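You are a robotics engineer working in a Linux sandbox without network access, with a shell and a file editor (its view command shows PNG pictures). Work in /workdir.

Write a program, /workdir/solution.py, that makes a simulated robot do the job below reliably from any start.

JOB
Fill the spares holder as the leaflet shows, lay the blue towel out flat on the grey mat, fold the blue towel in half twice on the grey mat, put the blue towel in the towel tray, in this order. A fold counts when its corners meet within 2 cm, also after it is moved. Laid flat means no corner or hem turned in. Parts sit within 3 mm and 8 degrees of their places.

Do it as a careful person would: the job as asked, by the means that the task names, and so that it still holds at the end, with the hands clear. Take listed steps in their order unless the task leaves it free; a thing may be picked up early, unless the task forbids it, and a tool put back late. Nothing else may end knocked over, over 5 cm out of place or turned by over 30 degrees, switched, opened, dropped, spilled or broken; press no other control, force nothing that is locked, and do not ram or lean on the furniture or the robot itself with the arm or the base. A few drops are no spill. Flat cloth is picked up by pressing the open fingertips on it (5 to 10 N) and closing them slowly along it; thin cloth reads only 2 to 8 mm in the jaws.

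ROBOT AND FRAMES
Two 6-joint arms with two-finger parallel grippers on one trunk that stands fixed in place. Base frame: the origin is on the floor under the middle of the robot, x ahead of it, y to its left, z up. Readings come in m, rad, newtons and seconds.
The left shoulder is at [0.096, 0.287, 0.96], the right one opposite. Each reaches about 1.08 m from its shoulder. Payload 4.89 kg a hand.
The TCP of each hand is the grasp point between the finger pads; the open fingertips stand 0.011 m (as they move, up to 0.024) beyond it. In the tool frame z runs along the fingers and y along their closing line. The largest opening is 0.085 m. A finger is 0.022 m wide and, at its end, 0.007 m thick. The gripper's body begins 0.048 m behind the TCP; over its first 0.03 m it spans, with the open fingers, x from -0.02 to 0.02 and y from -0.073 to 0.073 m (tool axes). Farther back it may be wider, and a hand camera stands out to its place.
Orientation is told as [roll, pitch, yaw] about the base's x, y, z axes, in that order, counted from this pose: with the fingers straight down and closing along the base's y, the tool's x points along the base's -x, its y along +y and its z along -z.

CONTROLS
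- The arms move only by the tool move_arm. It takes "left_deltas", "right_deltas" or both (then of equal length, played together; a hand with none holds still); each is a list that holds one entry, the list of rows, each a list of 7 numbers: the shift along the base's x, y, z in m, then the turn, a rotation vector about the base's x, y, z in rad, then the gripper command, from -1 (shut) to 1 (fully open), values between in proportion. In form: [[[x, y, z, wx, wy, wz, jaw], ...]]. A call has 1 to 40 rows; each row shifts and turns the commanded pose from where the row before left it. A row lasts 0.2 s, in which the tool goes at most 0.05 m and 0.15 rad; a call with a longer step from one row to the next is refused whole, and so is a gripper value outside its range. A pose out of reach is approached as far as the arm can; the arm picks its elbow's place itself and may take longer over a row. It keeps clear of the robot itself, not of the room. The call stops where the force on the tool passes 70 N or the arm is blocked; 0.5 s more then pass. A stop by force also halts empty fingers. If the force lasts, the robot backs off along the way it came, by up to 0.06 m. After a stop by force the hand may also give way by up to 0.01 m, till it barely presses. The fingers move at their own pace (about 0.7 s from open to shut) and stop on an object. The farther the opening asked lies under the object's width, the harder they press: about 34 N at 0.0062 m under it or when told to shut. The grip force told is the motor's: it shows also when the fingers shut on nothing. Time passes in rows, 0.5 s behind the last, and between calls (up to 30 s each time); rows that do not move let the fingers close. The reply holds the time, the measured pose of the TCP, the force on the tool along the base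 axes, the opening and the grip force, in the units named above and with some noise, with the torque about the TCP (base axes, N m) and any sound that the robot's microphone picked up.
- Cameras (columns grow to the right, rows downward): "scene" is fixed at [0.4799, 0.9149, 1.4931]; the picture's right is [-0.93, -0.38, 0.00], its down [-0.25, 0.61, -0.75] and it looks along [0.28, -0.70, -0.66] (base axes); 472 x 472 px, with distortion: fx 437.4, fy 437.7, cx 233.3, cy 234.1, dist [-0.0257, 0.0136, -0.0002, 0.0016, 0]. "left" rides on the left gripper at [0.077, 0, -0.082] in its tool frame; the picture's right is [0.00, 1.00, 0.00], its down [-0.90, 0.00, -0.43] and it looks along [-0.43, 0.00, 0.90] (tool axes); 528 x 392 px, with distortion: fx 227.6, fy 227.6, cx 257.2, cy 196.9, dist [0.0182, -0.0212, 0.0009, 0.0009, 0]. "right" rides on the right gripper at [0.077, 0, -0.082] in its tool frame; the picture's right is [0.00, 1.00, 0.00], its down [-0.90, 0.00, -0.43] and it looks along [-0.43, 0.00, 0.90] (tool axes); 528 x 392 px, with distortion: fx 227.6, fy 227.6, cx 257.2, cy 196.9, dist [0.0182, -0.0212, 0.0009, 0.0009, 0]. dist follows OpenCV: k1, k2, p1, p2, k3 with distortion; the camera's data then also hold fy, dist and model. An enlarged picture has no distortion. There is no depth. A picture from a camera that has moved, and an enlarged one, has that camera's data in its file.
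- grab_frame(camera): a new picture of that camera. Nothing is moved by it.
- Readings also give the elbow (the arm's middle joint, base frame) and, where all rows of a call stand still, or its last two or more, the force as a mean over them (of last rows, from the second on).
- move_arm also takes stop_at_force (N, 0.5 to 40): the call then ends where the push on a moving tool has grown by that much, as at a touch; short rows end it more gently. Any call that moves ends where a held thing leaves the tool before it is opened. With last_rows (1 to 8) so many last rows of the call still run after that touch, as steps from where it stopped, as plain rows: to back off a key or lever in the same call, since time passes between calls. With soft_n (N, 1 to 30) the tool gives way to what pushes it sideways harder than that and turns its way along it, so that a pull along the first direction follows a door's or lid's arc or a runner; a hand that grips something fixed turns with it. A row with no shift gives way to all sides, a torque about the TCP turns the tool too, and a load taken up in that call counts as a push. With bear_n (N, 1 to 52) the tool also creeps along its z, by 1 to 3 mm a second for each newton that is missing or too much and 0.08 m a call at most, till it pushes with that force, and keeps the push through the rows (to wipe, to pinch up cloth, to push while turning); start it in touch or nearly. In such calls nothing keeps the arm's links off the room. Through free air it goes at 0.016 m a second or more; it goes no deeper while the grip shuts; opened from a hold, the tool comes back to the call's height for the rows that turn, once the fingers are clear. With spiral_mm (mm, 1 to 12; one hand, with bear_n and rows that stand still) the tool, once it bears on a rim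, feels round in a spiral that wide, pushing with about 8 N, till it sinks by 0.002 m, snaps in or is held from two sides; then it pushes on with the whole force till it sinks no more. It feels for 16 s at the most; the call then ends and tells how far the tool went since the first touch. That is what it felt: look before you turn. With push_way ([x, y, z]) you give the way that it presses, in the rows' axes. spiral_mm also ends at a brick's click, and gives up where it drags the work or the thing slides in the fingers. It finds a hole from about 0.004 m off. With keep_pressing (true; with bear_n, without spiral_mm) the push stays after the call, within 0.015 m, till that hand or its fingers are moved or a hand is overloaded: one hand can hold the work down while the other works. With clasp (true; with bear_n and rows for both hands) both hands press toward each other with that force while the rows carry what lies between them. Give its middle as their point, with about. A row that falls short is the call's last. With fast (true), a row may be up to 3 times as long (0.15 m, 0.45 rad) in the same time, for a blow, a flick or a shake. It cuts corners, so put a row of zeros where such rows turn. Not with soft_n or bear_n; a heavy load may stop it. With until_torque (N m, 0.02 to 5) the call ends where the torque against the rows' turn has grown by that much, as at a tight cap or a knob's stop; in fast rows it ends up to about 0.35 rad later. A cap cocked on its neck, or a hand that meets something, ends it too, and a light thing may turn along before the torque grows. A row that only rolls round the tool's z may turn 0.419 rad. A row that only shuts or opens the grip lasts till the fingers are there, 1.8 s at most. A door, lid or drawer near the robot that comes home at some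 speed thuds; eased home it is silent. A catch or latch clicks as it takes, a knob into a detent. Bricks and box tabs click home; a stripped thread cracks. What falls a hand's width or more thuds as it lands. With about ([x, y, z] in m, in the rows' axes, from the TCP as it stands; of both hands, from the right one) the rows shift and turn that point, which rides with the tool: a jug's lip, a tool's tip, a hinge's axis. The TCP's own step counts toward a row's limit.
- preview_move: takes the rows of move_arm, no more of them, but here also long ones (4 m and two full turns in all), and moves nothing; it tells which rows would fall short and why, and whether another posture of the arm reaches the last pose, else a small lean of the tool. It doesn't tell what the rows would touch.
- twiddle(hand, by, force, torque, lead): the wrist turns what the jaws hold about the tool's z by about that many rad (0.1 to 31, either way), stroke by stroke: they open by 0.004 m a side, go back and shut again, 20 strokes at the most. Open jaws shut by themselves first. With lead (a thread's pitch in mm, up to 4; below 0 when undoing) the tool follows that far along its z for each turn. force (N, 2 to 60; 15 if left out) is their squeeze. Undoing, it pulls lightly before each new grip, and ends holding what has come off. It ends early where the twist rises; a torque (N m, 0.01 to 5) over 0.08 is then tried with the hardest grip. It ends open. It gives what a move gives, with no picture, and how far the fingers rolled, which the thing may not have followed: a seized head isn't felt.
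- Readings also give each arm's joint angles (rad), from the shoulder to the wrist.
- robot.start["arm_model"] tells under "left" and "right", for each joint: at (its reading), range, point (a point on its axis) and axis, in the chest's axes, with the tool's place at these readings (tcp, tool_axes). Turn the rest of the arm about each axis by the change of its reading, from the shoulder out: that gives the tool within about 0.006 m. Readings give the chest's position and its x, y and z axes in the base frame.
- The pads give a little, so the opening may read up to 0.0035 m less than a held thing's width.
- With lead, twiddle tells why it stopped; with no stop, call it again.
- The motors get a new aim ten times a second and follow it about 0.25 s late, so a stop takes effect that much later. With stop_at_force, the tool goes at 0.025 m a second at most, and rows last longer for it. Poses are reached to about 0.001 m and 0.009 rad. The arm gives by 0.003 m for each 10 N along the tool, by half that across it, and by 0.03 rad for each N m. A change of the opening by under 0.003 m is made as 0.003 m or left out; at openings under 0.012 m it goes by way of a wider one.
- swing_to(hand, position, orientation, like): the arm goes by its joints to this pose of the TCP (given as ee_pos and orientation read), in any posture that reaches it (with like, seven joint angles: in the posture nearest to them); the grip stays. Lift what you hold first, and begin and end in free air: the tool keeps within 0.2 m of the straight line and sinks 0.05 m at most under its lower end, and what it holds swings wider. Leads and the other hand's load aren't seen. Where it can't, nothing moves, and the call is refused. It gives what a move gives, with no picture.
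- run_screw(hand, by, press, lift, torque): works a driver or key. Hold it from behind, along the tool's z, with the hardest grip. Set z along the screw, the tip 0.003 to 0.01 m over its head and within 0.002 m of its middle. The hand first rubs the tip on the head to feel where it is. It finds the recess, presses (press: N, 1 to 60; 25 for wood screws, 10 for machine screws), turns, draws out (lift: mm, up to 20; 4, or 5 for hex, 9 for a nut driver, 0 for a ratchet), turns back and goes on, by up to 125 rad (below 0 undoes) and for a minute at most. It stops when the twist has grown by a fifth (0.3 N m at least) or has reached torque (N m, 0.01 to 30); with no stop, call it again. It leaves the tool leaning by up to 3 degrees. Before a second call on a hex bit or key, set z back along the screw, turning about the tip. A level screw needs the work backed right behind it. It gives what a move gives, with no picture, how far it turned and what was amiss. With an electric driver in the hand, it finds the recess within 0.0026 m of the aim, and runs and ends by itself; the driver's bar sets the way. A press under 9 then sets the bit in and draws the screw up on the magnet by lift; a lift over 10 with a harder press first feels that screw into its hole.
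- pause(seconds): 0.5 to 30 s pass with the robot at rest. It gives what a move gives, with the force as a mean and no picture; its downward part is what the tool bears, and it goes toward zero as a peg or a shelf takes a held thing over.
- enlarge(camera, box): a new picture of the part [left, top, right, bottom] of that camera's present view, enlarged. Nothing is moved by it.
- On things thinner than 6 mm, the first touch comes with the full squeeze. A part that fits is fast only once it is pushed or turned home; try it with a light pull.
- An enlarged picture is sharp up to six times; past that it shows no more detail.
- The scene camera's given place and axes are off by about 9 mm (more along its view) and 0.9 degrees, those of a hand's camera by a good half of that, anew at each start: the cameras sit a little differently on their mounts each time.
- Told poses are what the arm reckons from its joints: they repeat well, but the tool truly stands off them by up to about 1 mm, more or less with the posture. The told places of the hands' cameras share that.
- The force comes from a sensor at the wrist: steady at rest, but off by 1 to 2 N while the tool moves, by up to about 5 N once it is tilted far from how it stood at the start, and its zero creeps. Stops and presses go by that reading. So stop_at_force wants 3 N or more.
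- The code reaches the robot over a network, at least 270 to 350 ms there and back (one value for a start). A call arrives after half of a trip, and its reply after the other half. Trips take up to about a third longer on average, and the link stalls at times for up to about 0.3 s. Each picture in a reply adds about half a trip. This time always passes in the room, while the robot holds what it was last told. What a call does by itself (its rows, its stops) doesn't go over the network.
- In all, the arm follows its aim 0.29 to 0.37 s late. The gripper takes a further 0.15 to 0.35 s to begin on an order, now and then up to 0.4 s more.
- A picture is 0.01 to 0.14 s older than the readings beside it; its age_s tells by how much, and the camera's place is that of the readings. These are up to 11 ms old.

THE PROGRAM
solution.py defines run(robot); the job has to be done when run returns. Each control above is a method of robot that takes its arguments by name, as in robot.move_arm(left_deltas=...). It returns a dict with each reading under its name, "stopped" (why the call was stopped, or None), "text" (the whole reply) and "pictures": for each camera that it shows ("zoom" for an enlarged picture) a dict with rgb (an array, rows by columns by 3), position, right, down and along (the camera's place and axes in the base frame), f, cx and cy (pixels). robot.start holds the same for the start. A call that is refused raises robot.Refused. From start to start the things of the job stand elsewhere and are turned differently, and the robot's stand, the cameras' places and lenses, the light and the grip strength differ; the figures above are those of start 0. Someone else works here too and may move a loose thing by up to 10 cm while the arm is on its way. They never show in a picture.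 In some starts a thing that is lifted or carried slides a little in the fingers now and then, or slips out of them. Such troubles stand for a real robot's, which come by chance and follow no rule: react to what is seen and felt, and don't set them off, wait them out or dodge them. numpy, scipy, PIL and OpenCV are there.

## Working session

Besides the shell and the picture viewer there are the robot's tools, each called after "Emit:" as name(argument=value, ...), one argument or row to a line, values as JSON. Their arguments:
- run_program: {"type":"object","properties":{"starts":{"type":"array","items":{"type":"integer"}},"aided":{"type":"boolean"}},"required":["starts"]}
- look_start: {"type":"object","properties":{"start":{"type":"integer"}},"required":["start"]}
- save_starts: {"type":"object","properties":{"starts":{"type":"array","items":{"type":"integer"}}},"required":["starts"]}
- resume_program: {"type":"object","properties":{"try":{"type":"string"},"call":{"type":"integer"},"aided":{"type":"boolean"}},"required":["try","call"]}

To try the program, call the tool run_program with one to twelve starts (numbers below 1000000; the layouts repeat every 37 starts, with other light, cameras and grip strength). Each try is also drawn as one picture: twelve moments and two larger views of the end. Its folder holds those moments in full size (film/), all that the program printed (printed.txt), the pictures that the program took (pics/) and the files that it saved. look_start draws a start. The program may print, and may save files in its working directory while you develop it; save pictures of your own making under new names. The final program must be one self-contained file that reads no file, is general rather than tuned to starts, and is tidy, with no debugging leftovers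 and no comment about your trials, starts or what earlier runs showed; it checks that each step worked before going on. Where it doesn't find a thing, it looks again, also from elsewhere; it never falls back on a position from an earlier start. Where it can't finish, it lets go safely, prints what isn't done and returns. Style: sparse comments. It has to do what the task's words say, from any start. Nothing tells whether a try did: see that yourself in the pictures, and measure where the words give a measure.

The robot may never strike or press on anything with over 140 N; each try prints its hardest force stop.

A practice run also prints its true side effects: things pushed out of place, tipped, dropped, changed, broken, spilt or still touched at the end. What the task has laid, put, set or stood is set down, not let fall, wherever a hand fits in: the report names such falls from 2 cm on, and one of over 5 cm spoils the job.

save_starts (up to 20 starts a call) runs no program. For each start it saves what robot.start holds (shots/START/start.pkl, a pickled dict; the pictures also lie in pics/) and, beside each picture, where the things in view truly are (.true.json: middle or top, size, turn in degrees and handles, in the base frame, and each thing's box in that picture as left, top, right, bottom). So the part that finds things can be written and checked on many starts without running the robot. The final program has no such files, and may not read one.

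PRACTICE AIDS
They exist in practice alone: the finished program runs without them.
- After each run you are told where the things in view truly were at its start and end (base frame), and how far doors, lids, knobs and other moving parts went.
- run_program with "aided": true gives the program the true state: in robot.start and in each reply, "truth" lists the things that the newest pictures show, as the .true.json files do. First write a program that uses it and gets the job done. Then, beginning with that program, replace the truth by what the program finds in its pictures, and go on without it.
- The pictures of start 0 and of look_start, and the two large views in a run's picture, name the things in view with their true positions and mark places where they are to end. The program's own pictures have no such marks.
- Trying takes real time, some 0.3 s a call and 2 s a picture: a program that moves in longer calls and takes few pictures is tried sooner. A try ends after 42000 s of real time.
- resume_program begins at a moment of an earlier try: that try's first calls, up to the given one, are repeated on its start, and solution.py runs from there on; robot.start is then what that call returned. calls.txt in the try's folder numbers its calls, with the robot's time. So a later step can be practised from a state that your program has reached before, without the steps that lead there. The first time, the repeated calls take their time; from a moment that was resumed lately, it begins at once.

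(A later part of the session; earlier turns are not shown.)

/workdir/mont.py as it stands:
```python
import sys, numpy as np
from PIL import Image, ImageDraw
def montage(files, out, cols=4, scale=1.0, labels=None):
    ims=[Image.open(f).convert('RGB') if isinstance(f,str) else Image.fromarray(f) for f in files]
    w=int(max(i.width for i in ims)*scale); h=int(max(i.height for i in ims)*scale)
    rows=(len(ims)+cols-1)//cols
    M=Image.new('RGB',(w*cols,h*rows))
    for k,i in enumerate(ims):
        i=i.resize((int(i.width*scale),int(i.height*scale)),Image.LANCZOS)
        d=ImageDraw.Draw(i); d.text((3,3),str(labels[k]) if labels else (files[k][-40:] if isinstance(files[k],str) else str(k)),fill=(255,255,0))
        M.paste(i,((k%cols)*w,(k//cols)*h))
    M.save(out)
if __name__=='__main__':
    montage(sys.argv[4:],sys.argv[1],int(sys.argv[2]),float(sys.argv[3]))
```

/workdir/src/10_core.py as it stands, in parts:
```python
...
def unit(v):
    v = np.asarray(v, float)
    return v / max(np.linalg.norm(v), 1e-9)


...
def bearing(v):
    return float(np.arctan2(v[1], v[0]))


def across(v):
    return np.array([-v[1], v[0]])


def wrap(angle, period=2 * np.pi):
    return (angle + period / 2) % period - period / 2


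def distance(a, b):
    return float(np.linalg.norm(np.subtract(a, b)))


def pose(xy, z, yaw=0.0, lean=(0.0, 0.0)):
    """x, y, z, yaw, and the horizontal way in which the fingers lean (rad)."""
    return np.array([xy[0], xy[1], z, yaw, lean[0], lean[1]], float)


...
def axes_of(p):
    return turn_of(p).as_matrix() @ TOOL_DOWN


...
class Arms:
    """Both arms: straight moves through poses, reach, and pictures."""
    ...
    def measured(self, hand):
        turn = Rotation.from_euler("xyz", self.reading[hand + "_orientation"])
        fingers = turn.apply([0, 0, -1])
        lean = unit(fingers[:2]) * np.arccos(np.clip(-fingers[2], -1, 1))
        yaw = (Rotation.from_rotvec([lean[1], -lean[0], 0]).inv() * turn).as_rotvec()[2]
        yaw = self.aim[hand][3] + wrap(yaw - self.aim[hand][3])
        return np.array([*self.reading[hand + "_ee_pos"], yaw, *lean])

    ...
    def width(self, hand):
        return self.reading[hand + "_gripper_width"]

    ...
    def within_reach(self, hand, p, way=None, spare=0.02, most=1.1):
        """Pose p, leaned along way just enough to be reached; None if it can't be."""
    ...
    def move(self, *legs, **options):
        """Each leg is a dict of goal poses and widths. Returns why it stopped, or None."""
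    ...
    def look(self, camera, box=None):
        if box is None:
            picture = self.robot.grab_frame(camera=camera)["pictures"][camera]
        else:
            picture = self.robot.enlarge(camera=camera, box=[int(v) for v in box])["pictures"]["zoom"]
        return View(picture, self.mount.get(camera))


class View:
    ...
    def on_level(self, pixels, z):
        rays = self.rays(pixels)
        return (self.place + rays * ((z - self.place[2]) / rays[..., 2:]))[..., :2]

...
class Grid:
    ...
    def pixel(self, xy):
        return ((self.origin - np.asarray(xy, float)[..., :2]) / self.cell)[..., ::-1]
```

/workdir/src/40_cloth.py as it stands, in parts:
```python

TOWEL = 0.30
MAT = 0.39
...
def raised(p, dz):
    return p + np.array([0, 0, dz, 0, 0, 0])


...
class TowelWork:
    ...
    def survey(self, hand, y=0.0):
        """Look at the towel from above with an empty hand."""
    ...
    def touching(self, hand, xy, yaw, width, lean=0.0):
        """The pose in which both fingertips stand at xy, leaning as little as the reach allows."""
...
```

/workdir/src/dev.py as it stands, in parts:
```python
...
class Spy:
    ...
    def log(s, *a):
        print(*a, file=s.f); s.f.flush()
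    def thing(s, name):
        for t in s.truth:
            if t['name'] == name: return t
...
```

View /workdir/view/a.png

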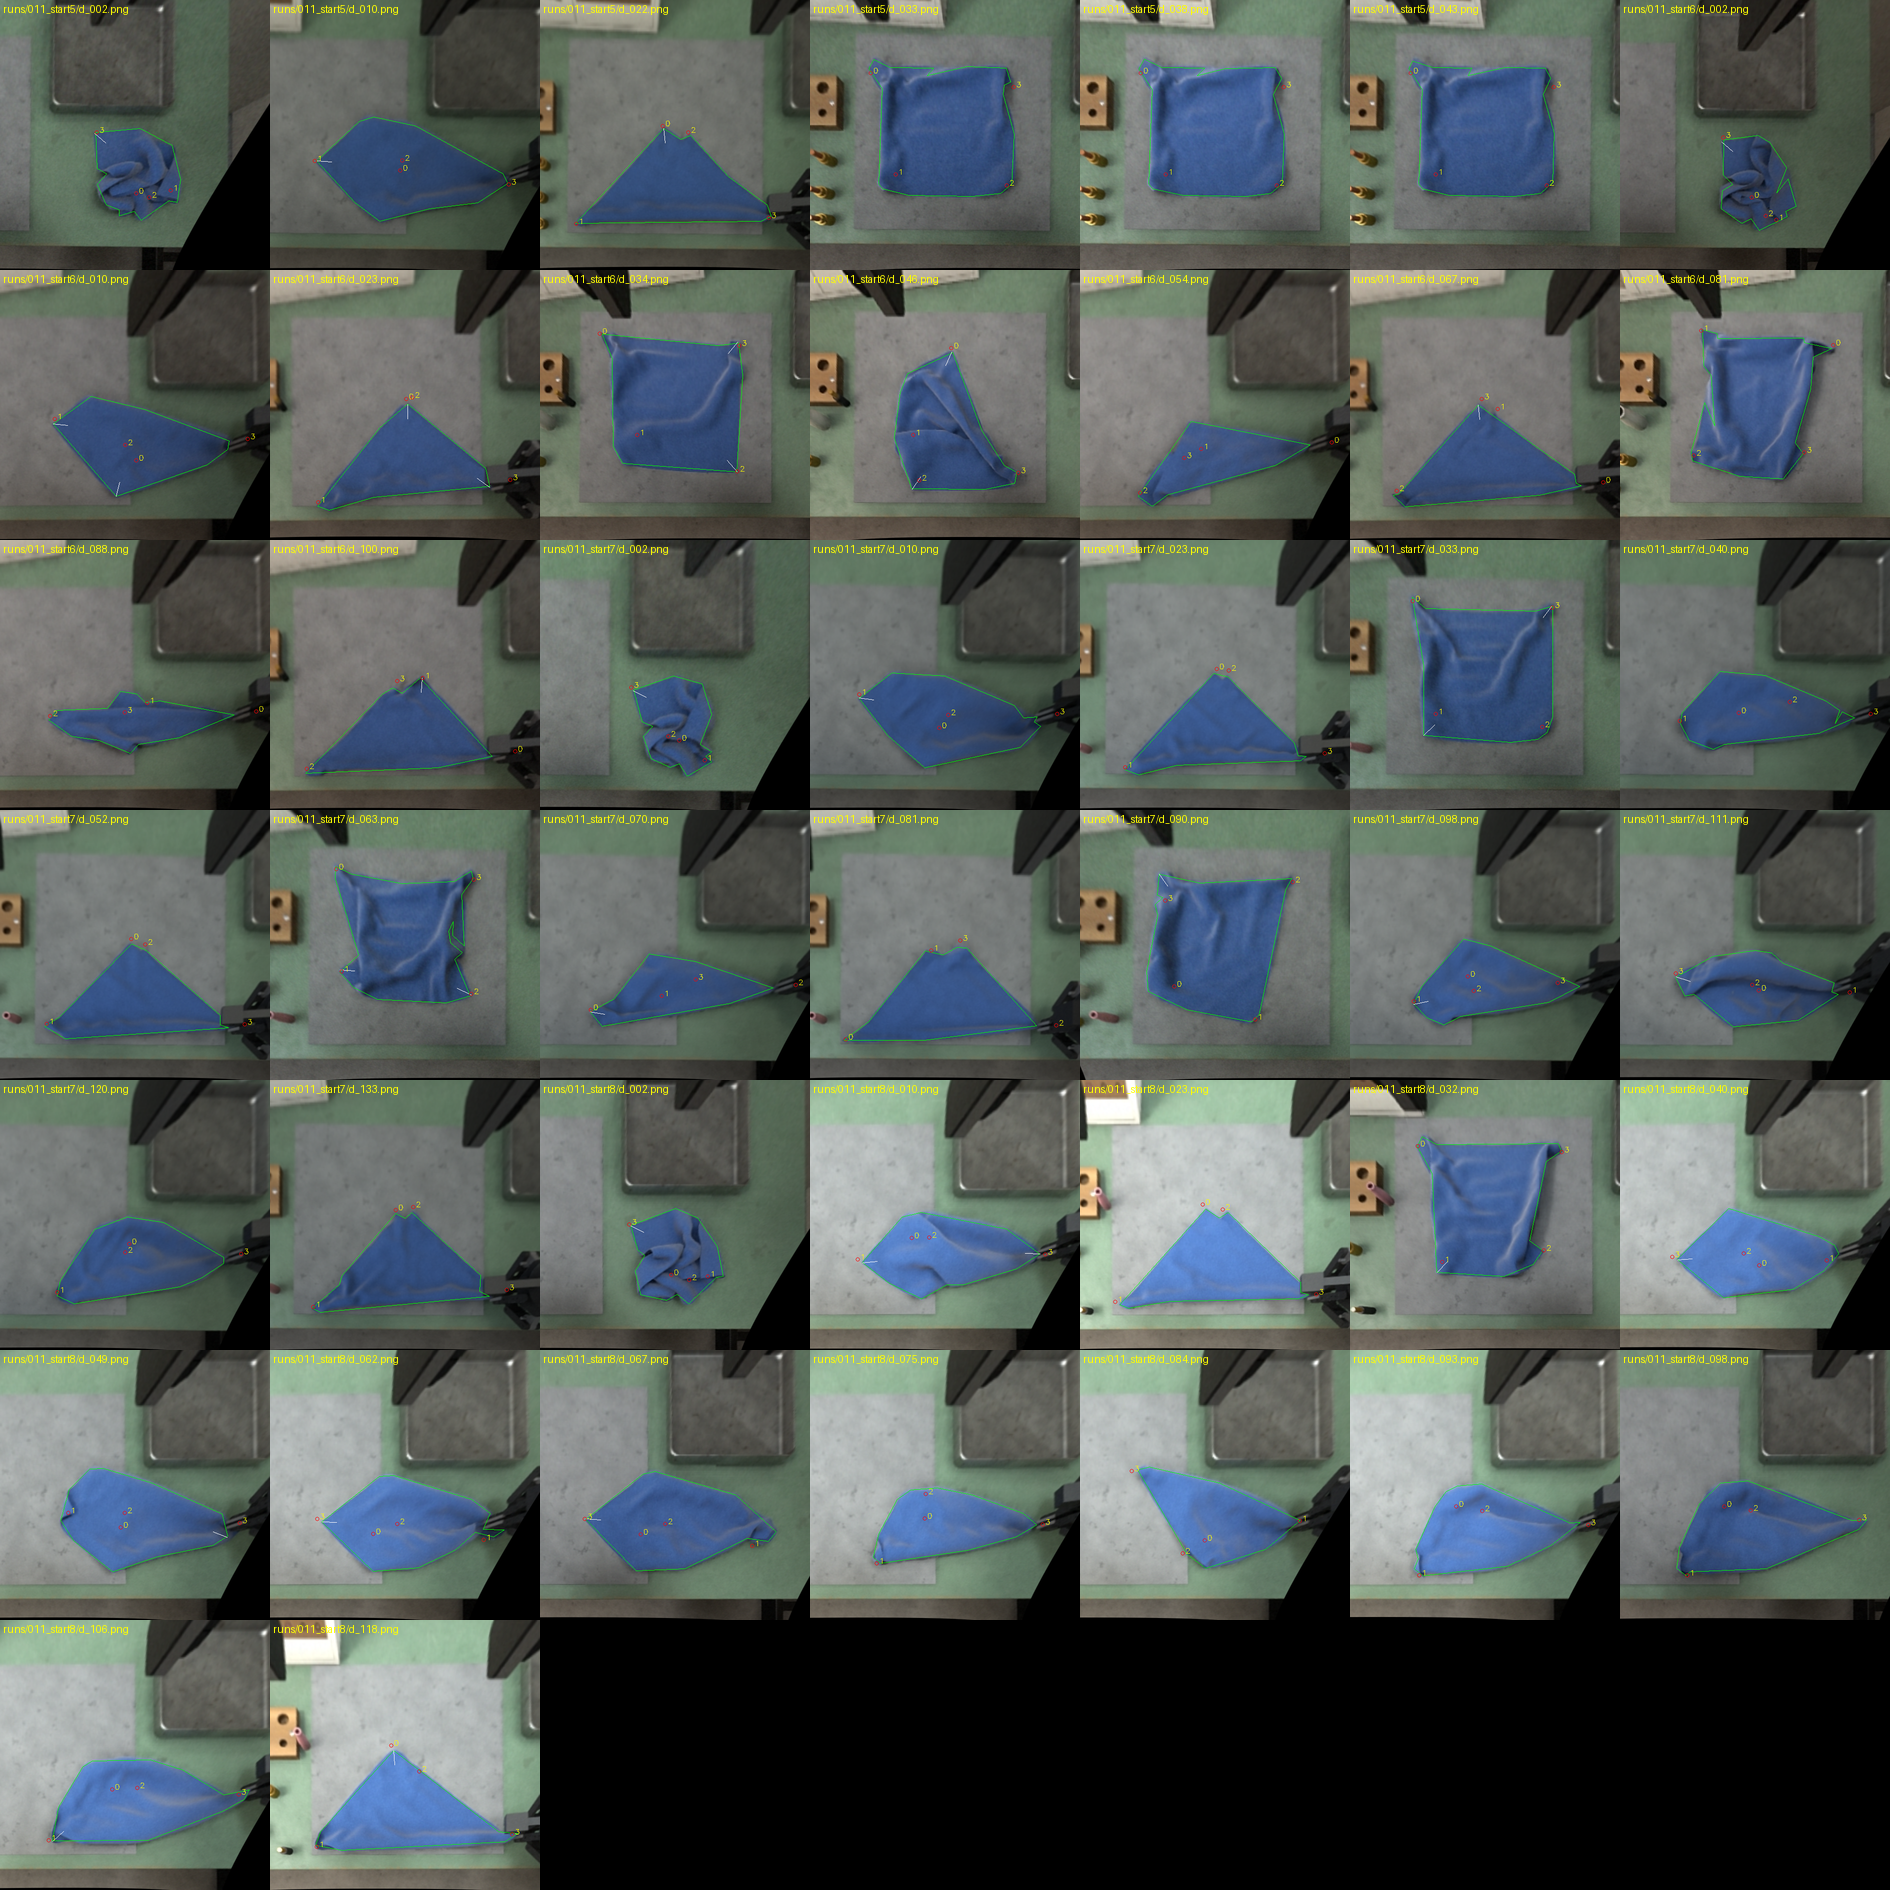

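```bash
cd /workdir && grep -h REFUSED runs/*/log.txt | cut -c1-250 | head; grep -h "bear_n" runs/00[1-9]*/log.txt | grep '| l.*| r' | head -3 | cut -c1-300; sed -n 30,42p runs/011_start2/log.txt | cut -c1-260; cat exp/e7.py | head -40
```

```text
# survey 23 share 0.439 truth 0.48 sides [0.379 0.231 0.222 0.061] diag [0.345 0.281] flat False
24 move_arm wall 366 t 71.2 | l [0.8023, -0.0608, 0.7719] F [0.1, 0.0, 0.8] w 0.0449 
25 move_arm wall 429 t 79.4 | l [0.8024, -0.0625, 0.7706] F [-0.9, -4.2, 5.3] w 0.0031 {'bear_n': 6}
26 move_arm wall 439 t 80.8 | l [0.8011, -0.0614, 0.7916] F [-1.6, -2.8, -0.1] w 0.0031 
# pinch 26 left [ 0.803 -0.06 ] into 3.14 w 0.045 lean 0.0 -> 0.0031
27 move_arm wall 459 t 84.0 | l [0.7823, 0.0513, 1.0886] F [0.1, -0.2, -0.5] w 0.0029 | r [0.78, -0.1502, 1.0878] F [-0.5, 0.5, 0.2] w 0.0024 
28 move_arm wall 469 t 85.6 | l [0.7825, 0.0578, 1.0892] F [-0.4, -0.5, -0.1] w 0.0029 | r [0.7809, -0.1575, 1.0883] F [-0.6, 1.8, -0.5] w 0.0024 
29 move_arm wall 479 t 87.2 | l [0.7824, 0.0648, 1.0891] F [-0.1, -0.6, -0.1] w 0.0029 | r [0.7803, -0.1639, 1.0882] F [0.0, 1.7, -0.1] w 0.0024 
30 move_arm wall 490 t 88.8 | l [0.7823, 0.0713, 1.0898] F [-0.1, -3.3, 0.2] w 0.0029 | r [0.7807, -0.1701, 1.0882] F [-0.2, 4.3, -0.1] w 0.0024 
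# span 30 0.235
31 move_arm wall 530 t 94.5 | l [0.937, 0.0687, 0.7765] F [-1.1, -0.2, 0.3] w 0.0029 | r [0.9352, -0.1676, 0.7759] F [0.1, 1.8, -0.4] w 0.0024 
32 move_arm wall 542 t 96.7 | l [0.9365, 0.0683, 0.8657] F [-0.4, 0.6, -0.4] w 0.0348 | r [0.935, -0.1679, 0.865] F [-0.1, 0.6, -0.2] w 0.0355 
33 move_arm wall 545 t 101.1 | l [0.5814, 0.3112, 1.0401] F [0.2, -0.1, 0.3] w 0.0348 | r [0.6905, -0.15, 1.0792] F [-0.5, 1.1, 0.3] w 0.0852 
def run(robot):
    x = X(robot, (0.871, 0.1)); A = x.A; mat = x.mat
    x.robot.grab_frame(camera='left'); c = x.corners()[:, :2]
    A.move({'right': A.within_reach('right', pose(c[0] + [0, -0.1], 0.9)), 'left': pose(c[1] + [0, 0.1], 0.95)})
    e = unit(c[1] - c[2]); inn = across(e) * np.sign(across(e) @ (c[3] - c[2]))
    x.pinch({'right': x.spot('right', c[2] + [-0.025, 0], 0.3, 0.04), 'left': x.spot('left', c[1] - 0.04 * e + 0.01 * inn, bearing(inn), 0.04)})
    def lay(yaw, span):
        A.move(x.both(0.86, 0.9, 0.2, yaw), x.both(mat[0] + 0.05, 1.1, 0.2, yaw))
        span = x.stretch(mat[0] + 0.05, 1.1, span, yaw)
        A.look('left')
        A.move(x.both(mat[0] + 0.12, 1.07, span, yaw), {**x.both(mat[0] - 0.08, 0.83, span, yaw), 'step': 0.03}, {**x.both(mat[0] - 0.14, 0.775, span, yaw), 'step': 0.03})
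        A.look('left'); A.look('right')
        A.move({'left_width': 0.04, 'right_width': 0.04, 'rows': 1}, x.both(mat[0] - 0.14, 0.86, span, yaw))
    lay((0, 0), 0.21)
    c = x.see('a')[:, :2]
    far = sorted(sorted(c, key=lambda p: -p[0])[:2], key=lambda p: -p[1])
    if distance(*far) < 0.22: return
    e = unit(far[0] - far[1]); inn = across(e)
    A.move(x.both(0.85, 0.9, 0.3))
    x.pinch({h: x.spot(h, p - SIDE[h] * 0.026 * e + 0.012 * inn, bearing(inn), 0.04) for h, p in zip(HANDS, far)}, 0.04)
    lay((0, 0), 0.225)
    x.see('b')
```

```bash
cd /workdir && cat >> src/dev.py <<'E'
def setup(robot, mat):
    spy = Spy(robot); st = dict(robot.start)
    if 'chest position' not in st or 'left_gripper_width' not in st:
        st.update(robot.pause(seconds=0.5))
    st.setdefault('arm_model', {'left': {'point': [[0.06, 0.42, 0]]}, 'right': {'point': [[0.06, -0.42, 0]]}})
    spy.start = st
    return TowelWork(Arms(spy), 0.74, mat)
def true_corners(w): return np.array(w.arms.robot.thing('blue towel')['own_corners'])[:, :2]
def zoom(A, cam, point, half):
    h = cam; p = A.measured(h); R = axes_of(p)
    ax = R @ np.array([[0, 1, 0], [-0.903, 0, -0.43], [-0.43, 0, 0.903]]).T
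    l = (np.asarray(point) - (p[:3] + R @ [0.077, 0, -0.082])) @ ax
    u = l[:2] / l[2] * 227.6 + [262, 196]
    a, b = np.clip(u[0] - half, 0, 527 - 2 * half), np.clip(u[1] - half * .75, 0, 391 - 1.5 * half)
    return A.look(cam, [a, b, a + 2 * half, b + 1.5 * half])
E
sed -i 's/^TOWEL = 0.30/TOWEL = 0.2993/' src/40_cloth.py
cat > exp/e9.py <<'E'
def drag(w, moves, force=3, parts=2):
    A = w.arms
    spots = {h: w.touching(h, a, wrap(bearing(b - a), np.pi) * 0, 0.0) for h, (a, b) in moves.items()}
    A.move({**{h: A.within_reach(h, raised(p, 0.06), spare=0.01) for h, p in spots.items()}, **{h + '_width': 0 for h in spots}}, {h: raised(p, 0.004) for h, p in spots.items()})
    r = A.move({**{h: A.aim[h] for h in spots}, 'rows': 2}, bear_n=force)
    opt = {'bear_n': force}
    if r:
        opt = {}
        A.move({**{h: raised(p, -0.001) for h, p in spots.items()}, 'rows': 2})
    for k in range(parts):
        A.move({**{h: A.aim[h] + np.r_[(b - a) / parts, 0, 0, 0, 0] for h, (a, b) in moves.items()}, 'step': 0.012}, **opt)
    A.move({h: A.within_reach(h, raised(A.aim[h], 0.06), spare=0.01) for h in spots})
def A_(robot):
    w = setup(robot, (0.821, -0.05)); A = w.arms
    s = w.survey('right', -0.1); c = true_corners(w)
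    v = lambda x, y: np.array([x, y])
    drag(w, {'left': (c[0] + v(-.03, -.03), c[0] + v(0, -.01)), 'right': (c[3] + v(-.03, .03), c[3] + v(0, 0.01))})
    s = w.survey('right', -0.1); c = true_corners(w)
    drag(w, {'left': (c[1] + v(.025, -.025), c[1] + v(-.025, -.005)), 'right': (c[2] + v(.025, .025), c[2] + v(-.025, 0.005))})
    s = w.survey('right', -0.1); c = true_corners(w)
    drag(w, {'left': (c[0] + v(-.07, -.07), c[0] + v(0.01, 0.01)), 'right': (c[2] + v(.07, .07), c[2] + v(-.01, -0.01))})
    s = w.survey('right', -0.1); c = true_corners(w)
    drag(w, {'left': (c[1] + v(.07, -.07), c[1] + v(-0.01, 0.01)), 'right': (c[3] + v(-.07, .07), c[3] + v(.01, -0.01))})
    s = w.survey('right', -0.1)
def nip(w, h, inner, out, width, force=6, anchor=1.0, tilt=0.0):
    A = w.arms
    yaw = wrap(bearing(out) - np.pi / 2, np.pi)
    p = w.touching(h, inner + out * width / 2, yaw, width)
    p[4:] += -out * tilt
    p[:2] += out * tilt * 0.022
    A.move({h: A.within_reach(h, raised(p, 0.06), spare=0.01), h + '_width': width}, {h: raised(p, 0.006)})
    A.move({h: A.aim[h], 'rows': 2}, bear_n=force)
    q = A.aim[h].copy(); q[:2] -= out * anchor * (width - 0.013) / 2
    q[2] += 0.0003
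    e = q.copy(); e[:2] -= out * anchor * 0.004; e[2] += 0.0003
    A.move({h: q, h + '_width': 0.013, 'gently': True, 'rows': 4}, {h: e, h + '_width': 0, 'rows': 4}, bear_n=force)
    down = A.aim[h].copy()
    A.move({h: raised(down, 0.05), 'step': 0.02})
    A.robot.log('# nip', h, inner.round(3), 'w', width, 'F', force, 'anchor', anchor, 'tilt', tilt, '->', A.width(h))
    return down
def B_(robot):
    w = setup(robot, (0.871, 0.1)); A = w.arms
    s = w.survey('left', 0.05); c = true_corners(w)
    def attempt(frac, inset, width, **kw):
        s = w.survey('left', 0.05)
        hems = [e for e in s.hems() if distance(*e) > 0.12]
        a, b = min(hems, key=lambda e: (e[0] + e[1])[1] - (e[0] + e[1])[0])
        into = across(unit(b - a)); pt = a + frac * (b - a)
        down = nip(w, 'right', pt + into * inset, -into, width, **kw)
        eye = pose(pt - 0.02 * into + [-0.0, 0.2], 0.87, -1.3, (0.1, -0.5))
        zoom(A, 'right', A.aim['right'][:3] + [0, 0, -0.025], 100)
        A.move({'right': raised(down, 0.004) + np.r_[-into * 0.02, 0, 0, 0, 0], 'step': 0.02}, {'right_width': 0.04}, {'right': raised(down, 0.08)})
    attempt(0.5, 0.035, 0.045, tilt=0.09)
    attempt(0.7, 0.022, 0.035, tilt=0.11)
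    attempt(0.3, 0.035, 0.045, tilt=0.0, anchor=0)
    attempt(0.5, 0.07, 0.045, force=20, anchor=0)
    w.survey('left', 0.05)
def run(robot):
    st = robot.start
    (A_ if st['right_ee_pos'][2] > 1.05 and abs(st['right_ee_pos'][1] + 0.15) < 0.02 else B_)(robot)
E
cat src/10_core.py src/40_cloth.py src/dev.py exp/e9.py > solution.py; python3 -c "import solution"; sed -n 24,30p runs/005_start1/calls.txt | cut -c1-200; sed -n 33,37p runs/011_start2/calls.txt | cut -c1-100
```

```text
24 69.6 s move_arm
25 72.6 s move_arm
26 75.1 s move_arm
27 75.4 s grab_frame
33 101.1 s move_arm
34 101.5 s grab_frame
35 104.9 s move_arm
36 107.0 s move_arm
37 115.2 s move_arm
```

Emit:
resume_program(
  try="011_start2",
  call=34,
  aided=true,
)

```text
start 2: the program ran to its end; ended at 159 s after 30 calls; force stops 0; side effects: none; picture: runs/012_start2/film.png
truly, at the start (base frame, m): wide torch cup middle [0.691, 0.378, 0.764], turned 5.0 degrees; wide torch cup middle [0.74, 0.31, 0.764], turned 121.0 degrees; gas lens middle [0.687, 0.176, 0.762], turned -89.0 degrees; gas lens middle [0.745, 0.41, 0.762], turned 42.0 degrees; gas lens middle [0.811, 0.25, 0.762], turned -147.0 degrees; small torch cup middle [0.686, 0.48, 0.763], turned 91.0 degrees; small torch cup middle [0.704, 0.261, 0.763], turned 88.0 degrees; small torch cup middle [0.786, 0.367, 0.763], turned -111.0 degrees; torch back cap middle [0.65, 0.194, 0.761], turned -32.0 degrees; torch back cap middle [0.757, 0.25, 0.761], turned -45.0 degrees; blue towel middle [0.702, -0.398, 0.757], its own corners [[0.681, -0.404, 0.741], [0.647, -0.457, 0.762], [0.685, -0.388, 0.776], [0.777, -0.312, 0.741]], 26% lying open; grey mat top [0.821, -0.05, 0.744], turned -90.0 degrees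; towel tray top [0.973, -0.377, 0.744], turned -89.0 degrees; towel tray middle [0.973, -0.377, 0.755], turned -89.0 degrees
truly, at the end (base frame, m): wide torch cup middle [0.691, 0.378, 0.764], turned 5.0 degrees; wide torch cup middle [0.74, 0.31, 0.764], turned 121.0 degrees; gas lens middle [0.687, 0.176, 0.762], turned -89.0 degrees; gas lens middle [0.745, 0.41, 0.762], turned 42.0 degrees; gas lens middle [0.811, 0.25, 0.762], turned -147.0 degrees; small torch cup middle [0.686, 0.48, 0.763], turned 91.0 degrees; small torch cup middle [0.704, 0.261, 0.763], turned 88.0 degrees; small torch cup middle [0.786, 0.367, 0.763], turned -111.0 degrees; torch back cap middle [0.65, 0.194, 0.761], turned -32.0 degrees; torch back cap middle [0.757, 0.25, 0.761], turned -45.0 degrees; blue towel middle [0.843, -0.089, 0.746], its own corners [[0.965, 0.054, 0.755], [0.711, 0.048, 0.745], [0.7, -0.202, 0.745], [0.97, -0.254, 0.743]], 87% lying open; grey mat top [0.821, -0.05, 0.744], turned -90.0 degrees; towel tray top [0.973, -0.377, 0.744], turned -89.0 degrees
```

Emit:
resume_program(
  try="005_start1",
  call=27,
  aided=true,
)

```text
start 1: the program ran to its end; ended at 153 s after 36 calls; force stops 0; side effects: none; picture: runs/013_start1/film.png
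truly, at the start (base frame, m): wide torch cup middle [0.852, 0.4, 0.764], turned 67.0 degrees; wide torch cup middle [0.722, 0.393, 0.764], turned 57.0 degrees; gas lens middle [0.736, 0.456, 0.762], turned 146.0 degrees; gas lens middle [0.787, 0.414, 0.762], turned -144.0 degrees; gas lens middle [0.733, 0.592, 0.762], turned -129.0 degrees; small torch cup middle [0.798, 0.487, 0.763], turned -155.0 degrees; small torch cup middle [0.705, 0.335, 0.763], turned -107.0 degrees; small torch cup middle [0.808, 0.338, 0.763], turned -169.0 degrees; torch back cap middle [0.764, 0.343, 0.761], turned 23.0 degrees; torch back cap middle [0.684, 0.545, 0.761], turned 102.0 degrees; blue towel middle [0.762, -0.237, 0.755], its own corners [[0.732, -0.249, 0.741], [0.699, -0.292, 0.762], [0.716, -0.276, 0.753], [0.849, -0.139, 0.741]], 28% lying open; grey mat top [0.871, 0.1, 0.744], turned -90.0 degrees; towel tray top [1.021, -0.245, 0.744], turned -90.0 degrees
truly, at the end (base frame, m): wide torch cup middle [0.852, 0.4, 0.764], turned 67.0 degrees; wide torch cup middle [0.722, 0.393, 0.764], turned 57.0 degrees; gas lens middle [0.736, 0.456, 0.762], turned 146.0 degrees; gas lens middle [0.787, 0.414, 0.762], turned -144.0 degrees; gas lens middle [0.733, 0.592, 0.762], turned -129.0 degrees; small torch cup middle [0.798, 0.487, 0.763], turned -155.0 degrees; small torch cup middle [0.705, 0.335, 0.763], turned -107.0 degrees; small torch cup middle [0.808, 0.338, 0.763], turned -169.0 degrees; torch back cap middle [0.764, 0.343, 0.761], turned 23.0 degrees; torch back cap middle [0.684, 0.545, 0.761], turned 102.0 degrees; blue towel middle [0.806, 0.047, 0.755], its own corners [[0.911, 0.097, 0.747], [0.764, 0.209, 0.765], [0.934, 0.02, 0.752], [0.741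, -0.117, 0.744]], 43% lying open; grey mat top [0.871, 0.1, 0.744], turned -90.0 degrees; towel tray top [1.021, -0.245, 0.744], turned -90.0 degrees
```

```bash
cd /workdir; cat > lg.sh <<'E'
#!/bin/bash
sed -E 's/move_arm//; s/grab_frame/pic/; s/wall [0-9]+ //; s/, /,/g' runs/$1*/log.txt | cut -c1-${2:-170}
E
chmod +x lg.sh; ./lg.sh 012 190 | head -24; ./lg.sh 012 | grep '^#'; ./lg.sh 013 | grep -B3 '^# nip'; python3 mont.py view/a.png 5 0.62 runs/012*/d_*.png runs/013*/d_*.png runs/013*/pics/*zoom*.png
```

```text
1  t 103.8 | l [0.5788,0.3102,1.0401] F [0.2,-0.2,0.2] w 0.0348 | r [0.6905,-0.1496,1.0793] F [-0.2,0.9,0.1] w 0.0852 
2 pic towel [[0.951,0.092,0.757],[0.708,0.103,0.745],[0.692,-0.196,0.745],[0.942,-0.181,0.766]] open 0.88 top 0.766
3  t 107.9 | l [0.9174,0.0617,0.7749] F [-0.3,-0.2,0.1] w 0.0 | r [0.9117,-0.1506,0.773] F [-0.5,0.7,0.1] w 0.0 
4  t 109.3 | l [0.9174,0.0621,0.7732] F [-0.4,-0.2,0.4] w 0.0 | r [0.9121,-0.151,0.7712] F [-1.0,1.0,0.6] w 0.0 {'bear_n': 3}
5  t 110.7 | l [0.9325,0.0718,0.771] F [-0.5,-0.3,0.2] w 0.0 | r [0.9269,-0.1605,0.7698] F [-2.3,2.7,3.3] w 0.0 {'bear_n': 3}
6  t 112.4 | l [0.9477,0.0814,0.7701] F [1.0,-2.3,3.8] w 0.0 | r [0.9415,-0.1705,0.7698] F [-1.9,2.9,3.0] w 0.0 {'bear_n': 3}
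7  t 113.8 | l [0.9482,0.0825,0.828] F [-0.3,-0.4,0.3] w 0.0 | r [0.9424,-0.1712,0.828] F [-0.3,0.5,-0.1] w 0.0 
8  t 118.0 | l [0.5804,0.3097,1.0409] F [-0.1,0.1,0.5] w 0.0 | r [0.69,-0.15,1.0801] F [0.9,1.0,0.6] w 0.0852 
9 pic towel [[0.973,0.1,0.755],[0.712,0.105,0.745],[0.689,-0.192,0.745],[0.952,-0.203,0.745]] open 0.94 top 0.759
10  t 121.6 | l [0.7369,0.0796,0.775] F [0.1,-0.3,1.0] w 0.0 | r [0.7133,-0.1671,0.7744] F [-0.2,1.1,-0.4] w 0.0 
11  t 123.0 | l [0.7369,0.0796,0.7743] F [-0.2,-0.4,0.8] w 0.0 | r [0.7134,-0.1668,0.7719] F [-0.4,1.0,0.6] w 0.0 {'bear_n': 3}
12  t 124.6 | l [0.712,0.0896,0.7717] F [0.5,-0.3,0.5] w 0.0 | r [0.6887,-0.1762,0.7697] F [1.1,1.9,1.8] w 0.0 {'bear_n': 3}
13  t 126.2 | l [0.6871,0.1,0.7696] F [0.8,-0.4,0.5] w 0.0 | r [0.6639,-0.1863,0.7693] F [2.1,2.1,3.8] w 0.0 {'bear_n': 3}
14  t 127.7 | l [0.6872,0.0998,0.8289] F [0.0,0.5,-0.3] w 0.0 | r [0.6627,-0.1866,0.8282] F [-0.2,1.6,0.6] w 0.0 
15  t 130.3 | l [0.58,0.3097,1.0396] F [0.3,-0.6,0.1] w 0.0 | r [0.6904,-0.1501,1.0791] F [-0.2,0.2,0.7] w 0.0852 
16 pic towel [[0.972,0.099,0.754],[0.712,0.105,0.745],[0.673,-0.196,0.745],[0.948,-0.208,0.745]] open 0.98 top 0.757
17  t 134.3 | l [0.9004,0.0286,0.7758] F [-0.3,0.0,0.4] w 0.0 | r [0.7427,-0.1261,0.7732] F [-0.8,0.9,0.2] w 0.0 
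18  t 135.7 | l [0.9004,0.0288,0.7739] F [-0.2,-0.2,0.7] w 0.0 | r [0.7428,-0.126,0.771] F [-1.0,1.1,0.5] w 0.0 {'bear_n': 3}
19  t 137.8 | l [0.9396,0.0692,0.7699] F [-1.7,-1.6,2.9] w 0.0 | r [0.703,-0.1654,0.7693] F [1.6,3.4,3.7] w 0.0 {'bear_n': 3}
20  t 139.0 | l [0.9417,0.0724,0.77] F [-1.6,-3.3,2.9] w 0.0 | r [0.6954,-0.1735,0.7696] F [1.8,3.5,4.4] w 0.0 {'bear_n': 3} TEXT left hand out of reach,approached as far as the arm can: row
21  t 140.4 | l [0.9438,0.0724,0.8276] F [-0.5,-0.5,0.0] w 0.0 | r [0.6947,-0.1741,0.8277] F [0.0,0.4,0.5] w 0.0 
22  t 143.9 | l [0.579,0.3101,1.0401] F [-0.1,-0.3,0.4] w 0.0 | r [0.691,-0.15,1.0797] F [-0.1,1.5,0.6] w 0.0852 
23 pic towel [[0.965,0.091,0.757],[0.706,0.095,0.745],[0.662,-0.198,0.745],[0.931,-0.212,0.745]] open 0.91 top 0.757
24  t 148.6 | l [0.7754,0.0252,0.775] F [0.0,-0.4,0.8] w 0.0 | r [0.8613,-0.1422,0.7736] F [-0.5,0.8,0.9] w 0.0 
6  t 83.9 | r [0.8657,-0.0056,0.7688] F [0.0,-1.3,0.9] w 0.0451 {'bear_n': 6}
7  t 92.0 | r [0.8524,0.009,0.7693] F [2.0,-1.8,7.2] w 0.0017 {'bear_n': 6}
8  t 93.6 | r [0.8517,0.0093,0.8162] F [0.3,-0.9,0.0] w 0.0017 
# nip right [0.849 0.011] w 0.045 F 6 anchor 1.0 tilt 0.09 -> 0.0017
--
14  t 104.8 | r [0.8978,0.0115,0.7715] F [0.1,-0.2,0.4] w 0.0356 {'bear_n': 6}
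15  t 107.6 | r [0.8886,0.0229,0.7723] F [0.8,-1.6,5.8] w 0.002 {'bear_n': 6}
16  t 109.2 | r [0.8874,0.0237,0.8189] F [0.7,-0.3,0.2] w 0.002 
# nip right [0.886 0.028] w 0.035 F 6 anchor 1.0 tilt 0.11 -> 0.002
--
22  t 120.6 | r [0.867,-0.0263,0.7682] F [-0.1,-0.3,-0.1] w 0.0448 {'bear_n': 6}
23  t 128.6 | r [0.8675,-0.0266,0.769] F [1.1,0.9,6.4] w 0.0011 {'bear_n': 6}
24  t 129.9 | r [0.8668,-0.0267,0.8117] F [0.7,-0.2,-0.2] w 0.0  STOP stopped in row 3 (right hand): the held thing left the tool; the commanded pose is now the measured 
# nip right [ 0.853 -0.008] w 0.045 F 6 anchor 0 tilt 0.0 -> 0.0
--
30  t 141.3 | r [0.8695,0.0176,0.7674] F [-1.0,-1.3,7.6] w 0.0451 {'bear_n': 20}
31  t 145.1 | r [0.8695,0.0207,0.7694] F [-6.1,0.7,20.0] w 0.0073 {'bear_n': 20}
32  t 146.7 | r [0.8705,0.0184,0.8079] F [0.0,-0.9,0.4] w 0.0025 
# nip right [0.856 0.036] w 0.045 F 20 anchor 0 tilt 0.0 -> 0.0025Traceback (most recent call last):
  File "/workdir/mont.py", line 14, in <module>
    montage(sys.argv[4:],sys.argv[1],int(sys.argv[2]),float(sys.argv[3]))
    ~~~~~~~^^^^^^^^^^^^^^^^^^^^^^^^^^^^^^^^^^^^^^^^^^^^^^^^^^^^^^^^^^^^^^
  File "/workdir/mont.py", line 4, in montage
    ims=[Image.open(f).convert('RGB') if isinstance(f,str) else Image.fromarray(f) for f in files]
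         ~~~~~~~~~~^^^
    fp = builtins.open(filename, "rb")
FileNotFoundError: [Errno 2] No such file or directory: 'runs/012*/d_*.png'
```

View /workdir/view/a.png

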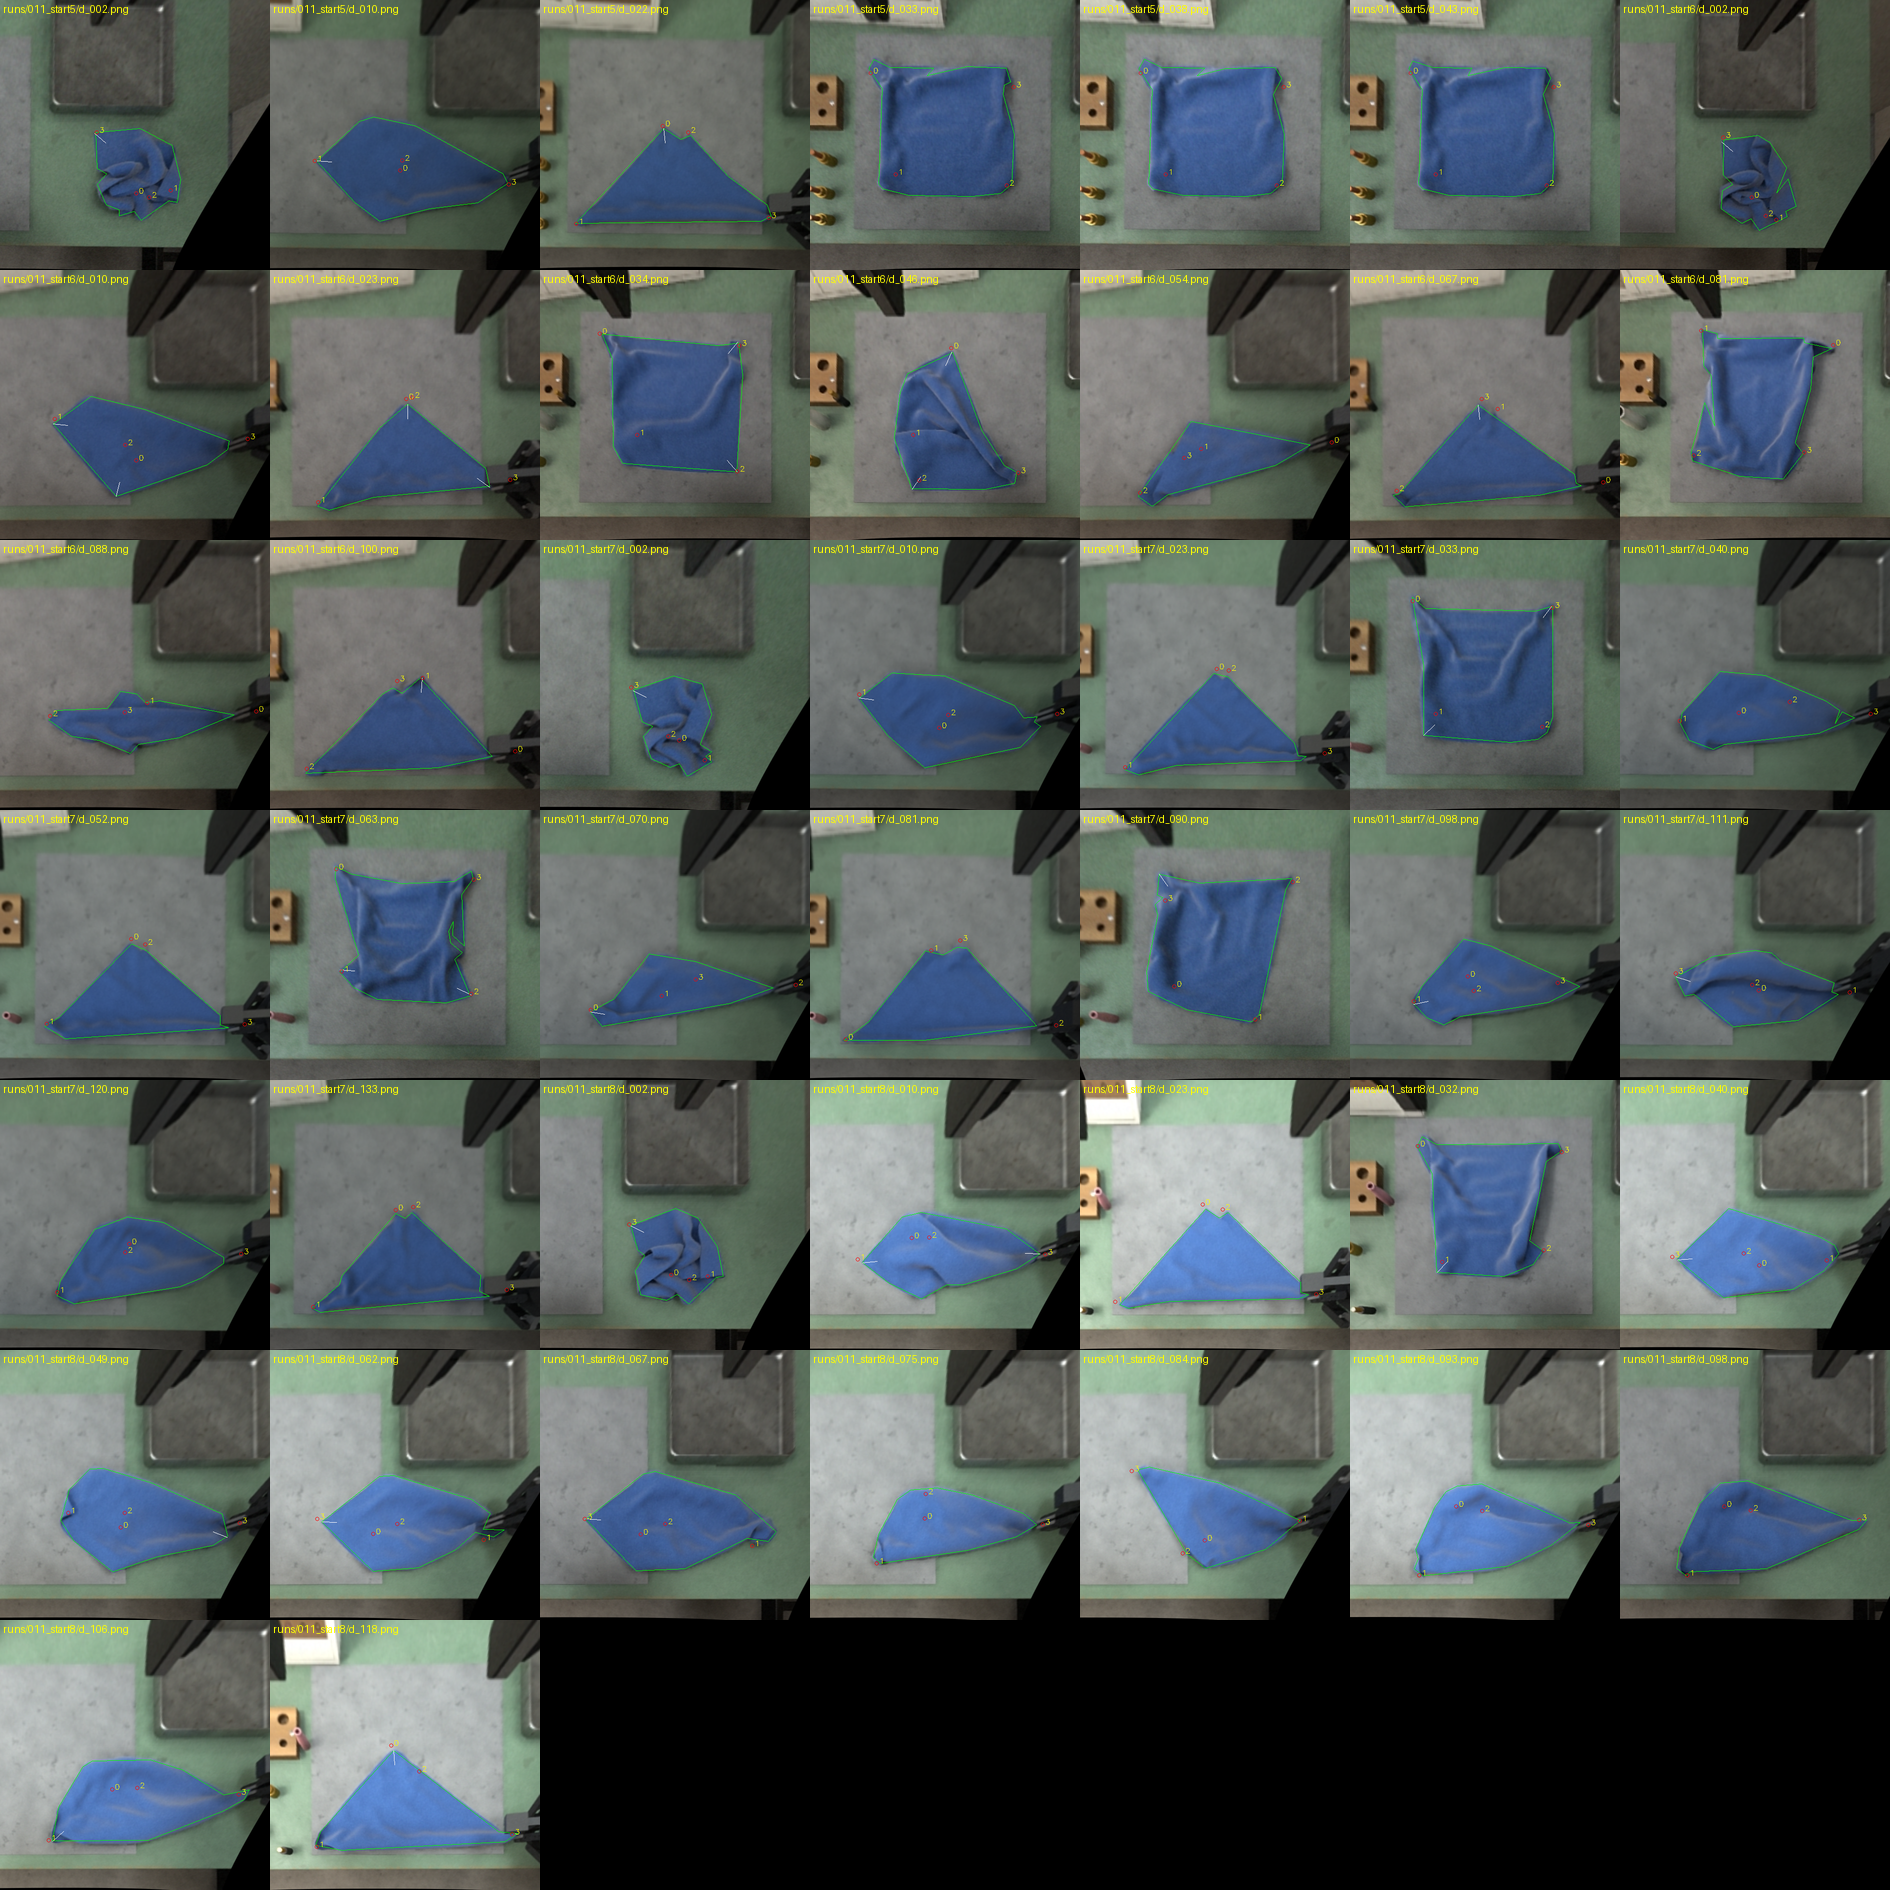

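```bash
cd /workdir && echo "TowelWork.note = dev_note" >> src/dev.py && sed -i '1i import os\nif __name__=="__main__" and os.path.exists("view/a.png"): os.remove("view/a.png")' mont.py && cat > plans.py <<'E'
import sys,glob,pickle,os,numpy as np,cv2
from mont import montage
ns={}; exec(open('src/10_core.py').read(),ns)
def load(f):
    p=pickle.load(open(f,'rb')); return ns['View'](p),p.get('truth')
def plan(f,half=0.215):
    v,t=load(f)
    if 'zoom' in f: return np.ascontiguousarray(v.rgb[::-1,::-1])
    tw=[x for x in t or [] if x['name']=='blue towel']
    mid=tw[0]['centre'][:2] if tw else v.on_level(np.array([262.,150]),0.745)
    g=ns['Grid'](mid,np.array([half,half]),0.001); im=v.plan(g,0.746).copy()
    for k,m in enumerate(tw[0]['own_corners'] if tw else []):
        c=tuple(np.int32(g.pixel(m))); cv2.circle(im,c,3,(255,0,0),1); cv2.putText(im,str(k),(c[0]+5,c[1]+12*(k%2)),0,0.45,(255,255,0))
    return im
if __name__=='__main__':
    if os.path.exists('view/a.png'): os.remove('view/a.png')
    fs=[f for r in sys.argv[3:] for f in sorted(glob.glob('runs/'+r+'*/p[0-9]*.pkl'))]
    montage([plan(f) for f in fs],'view/a.png',int(sys.argv[1]),float(sys.argv[2]),[f[5:].replace('start','').split('.')[0][:13] for f in fs])
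E
python3 plans.py 5 0.65 012 013
```

```text
(no output)
```

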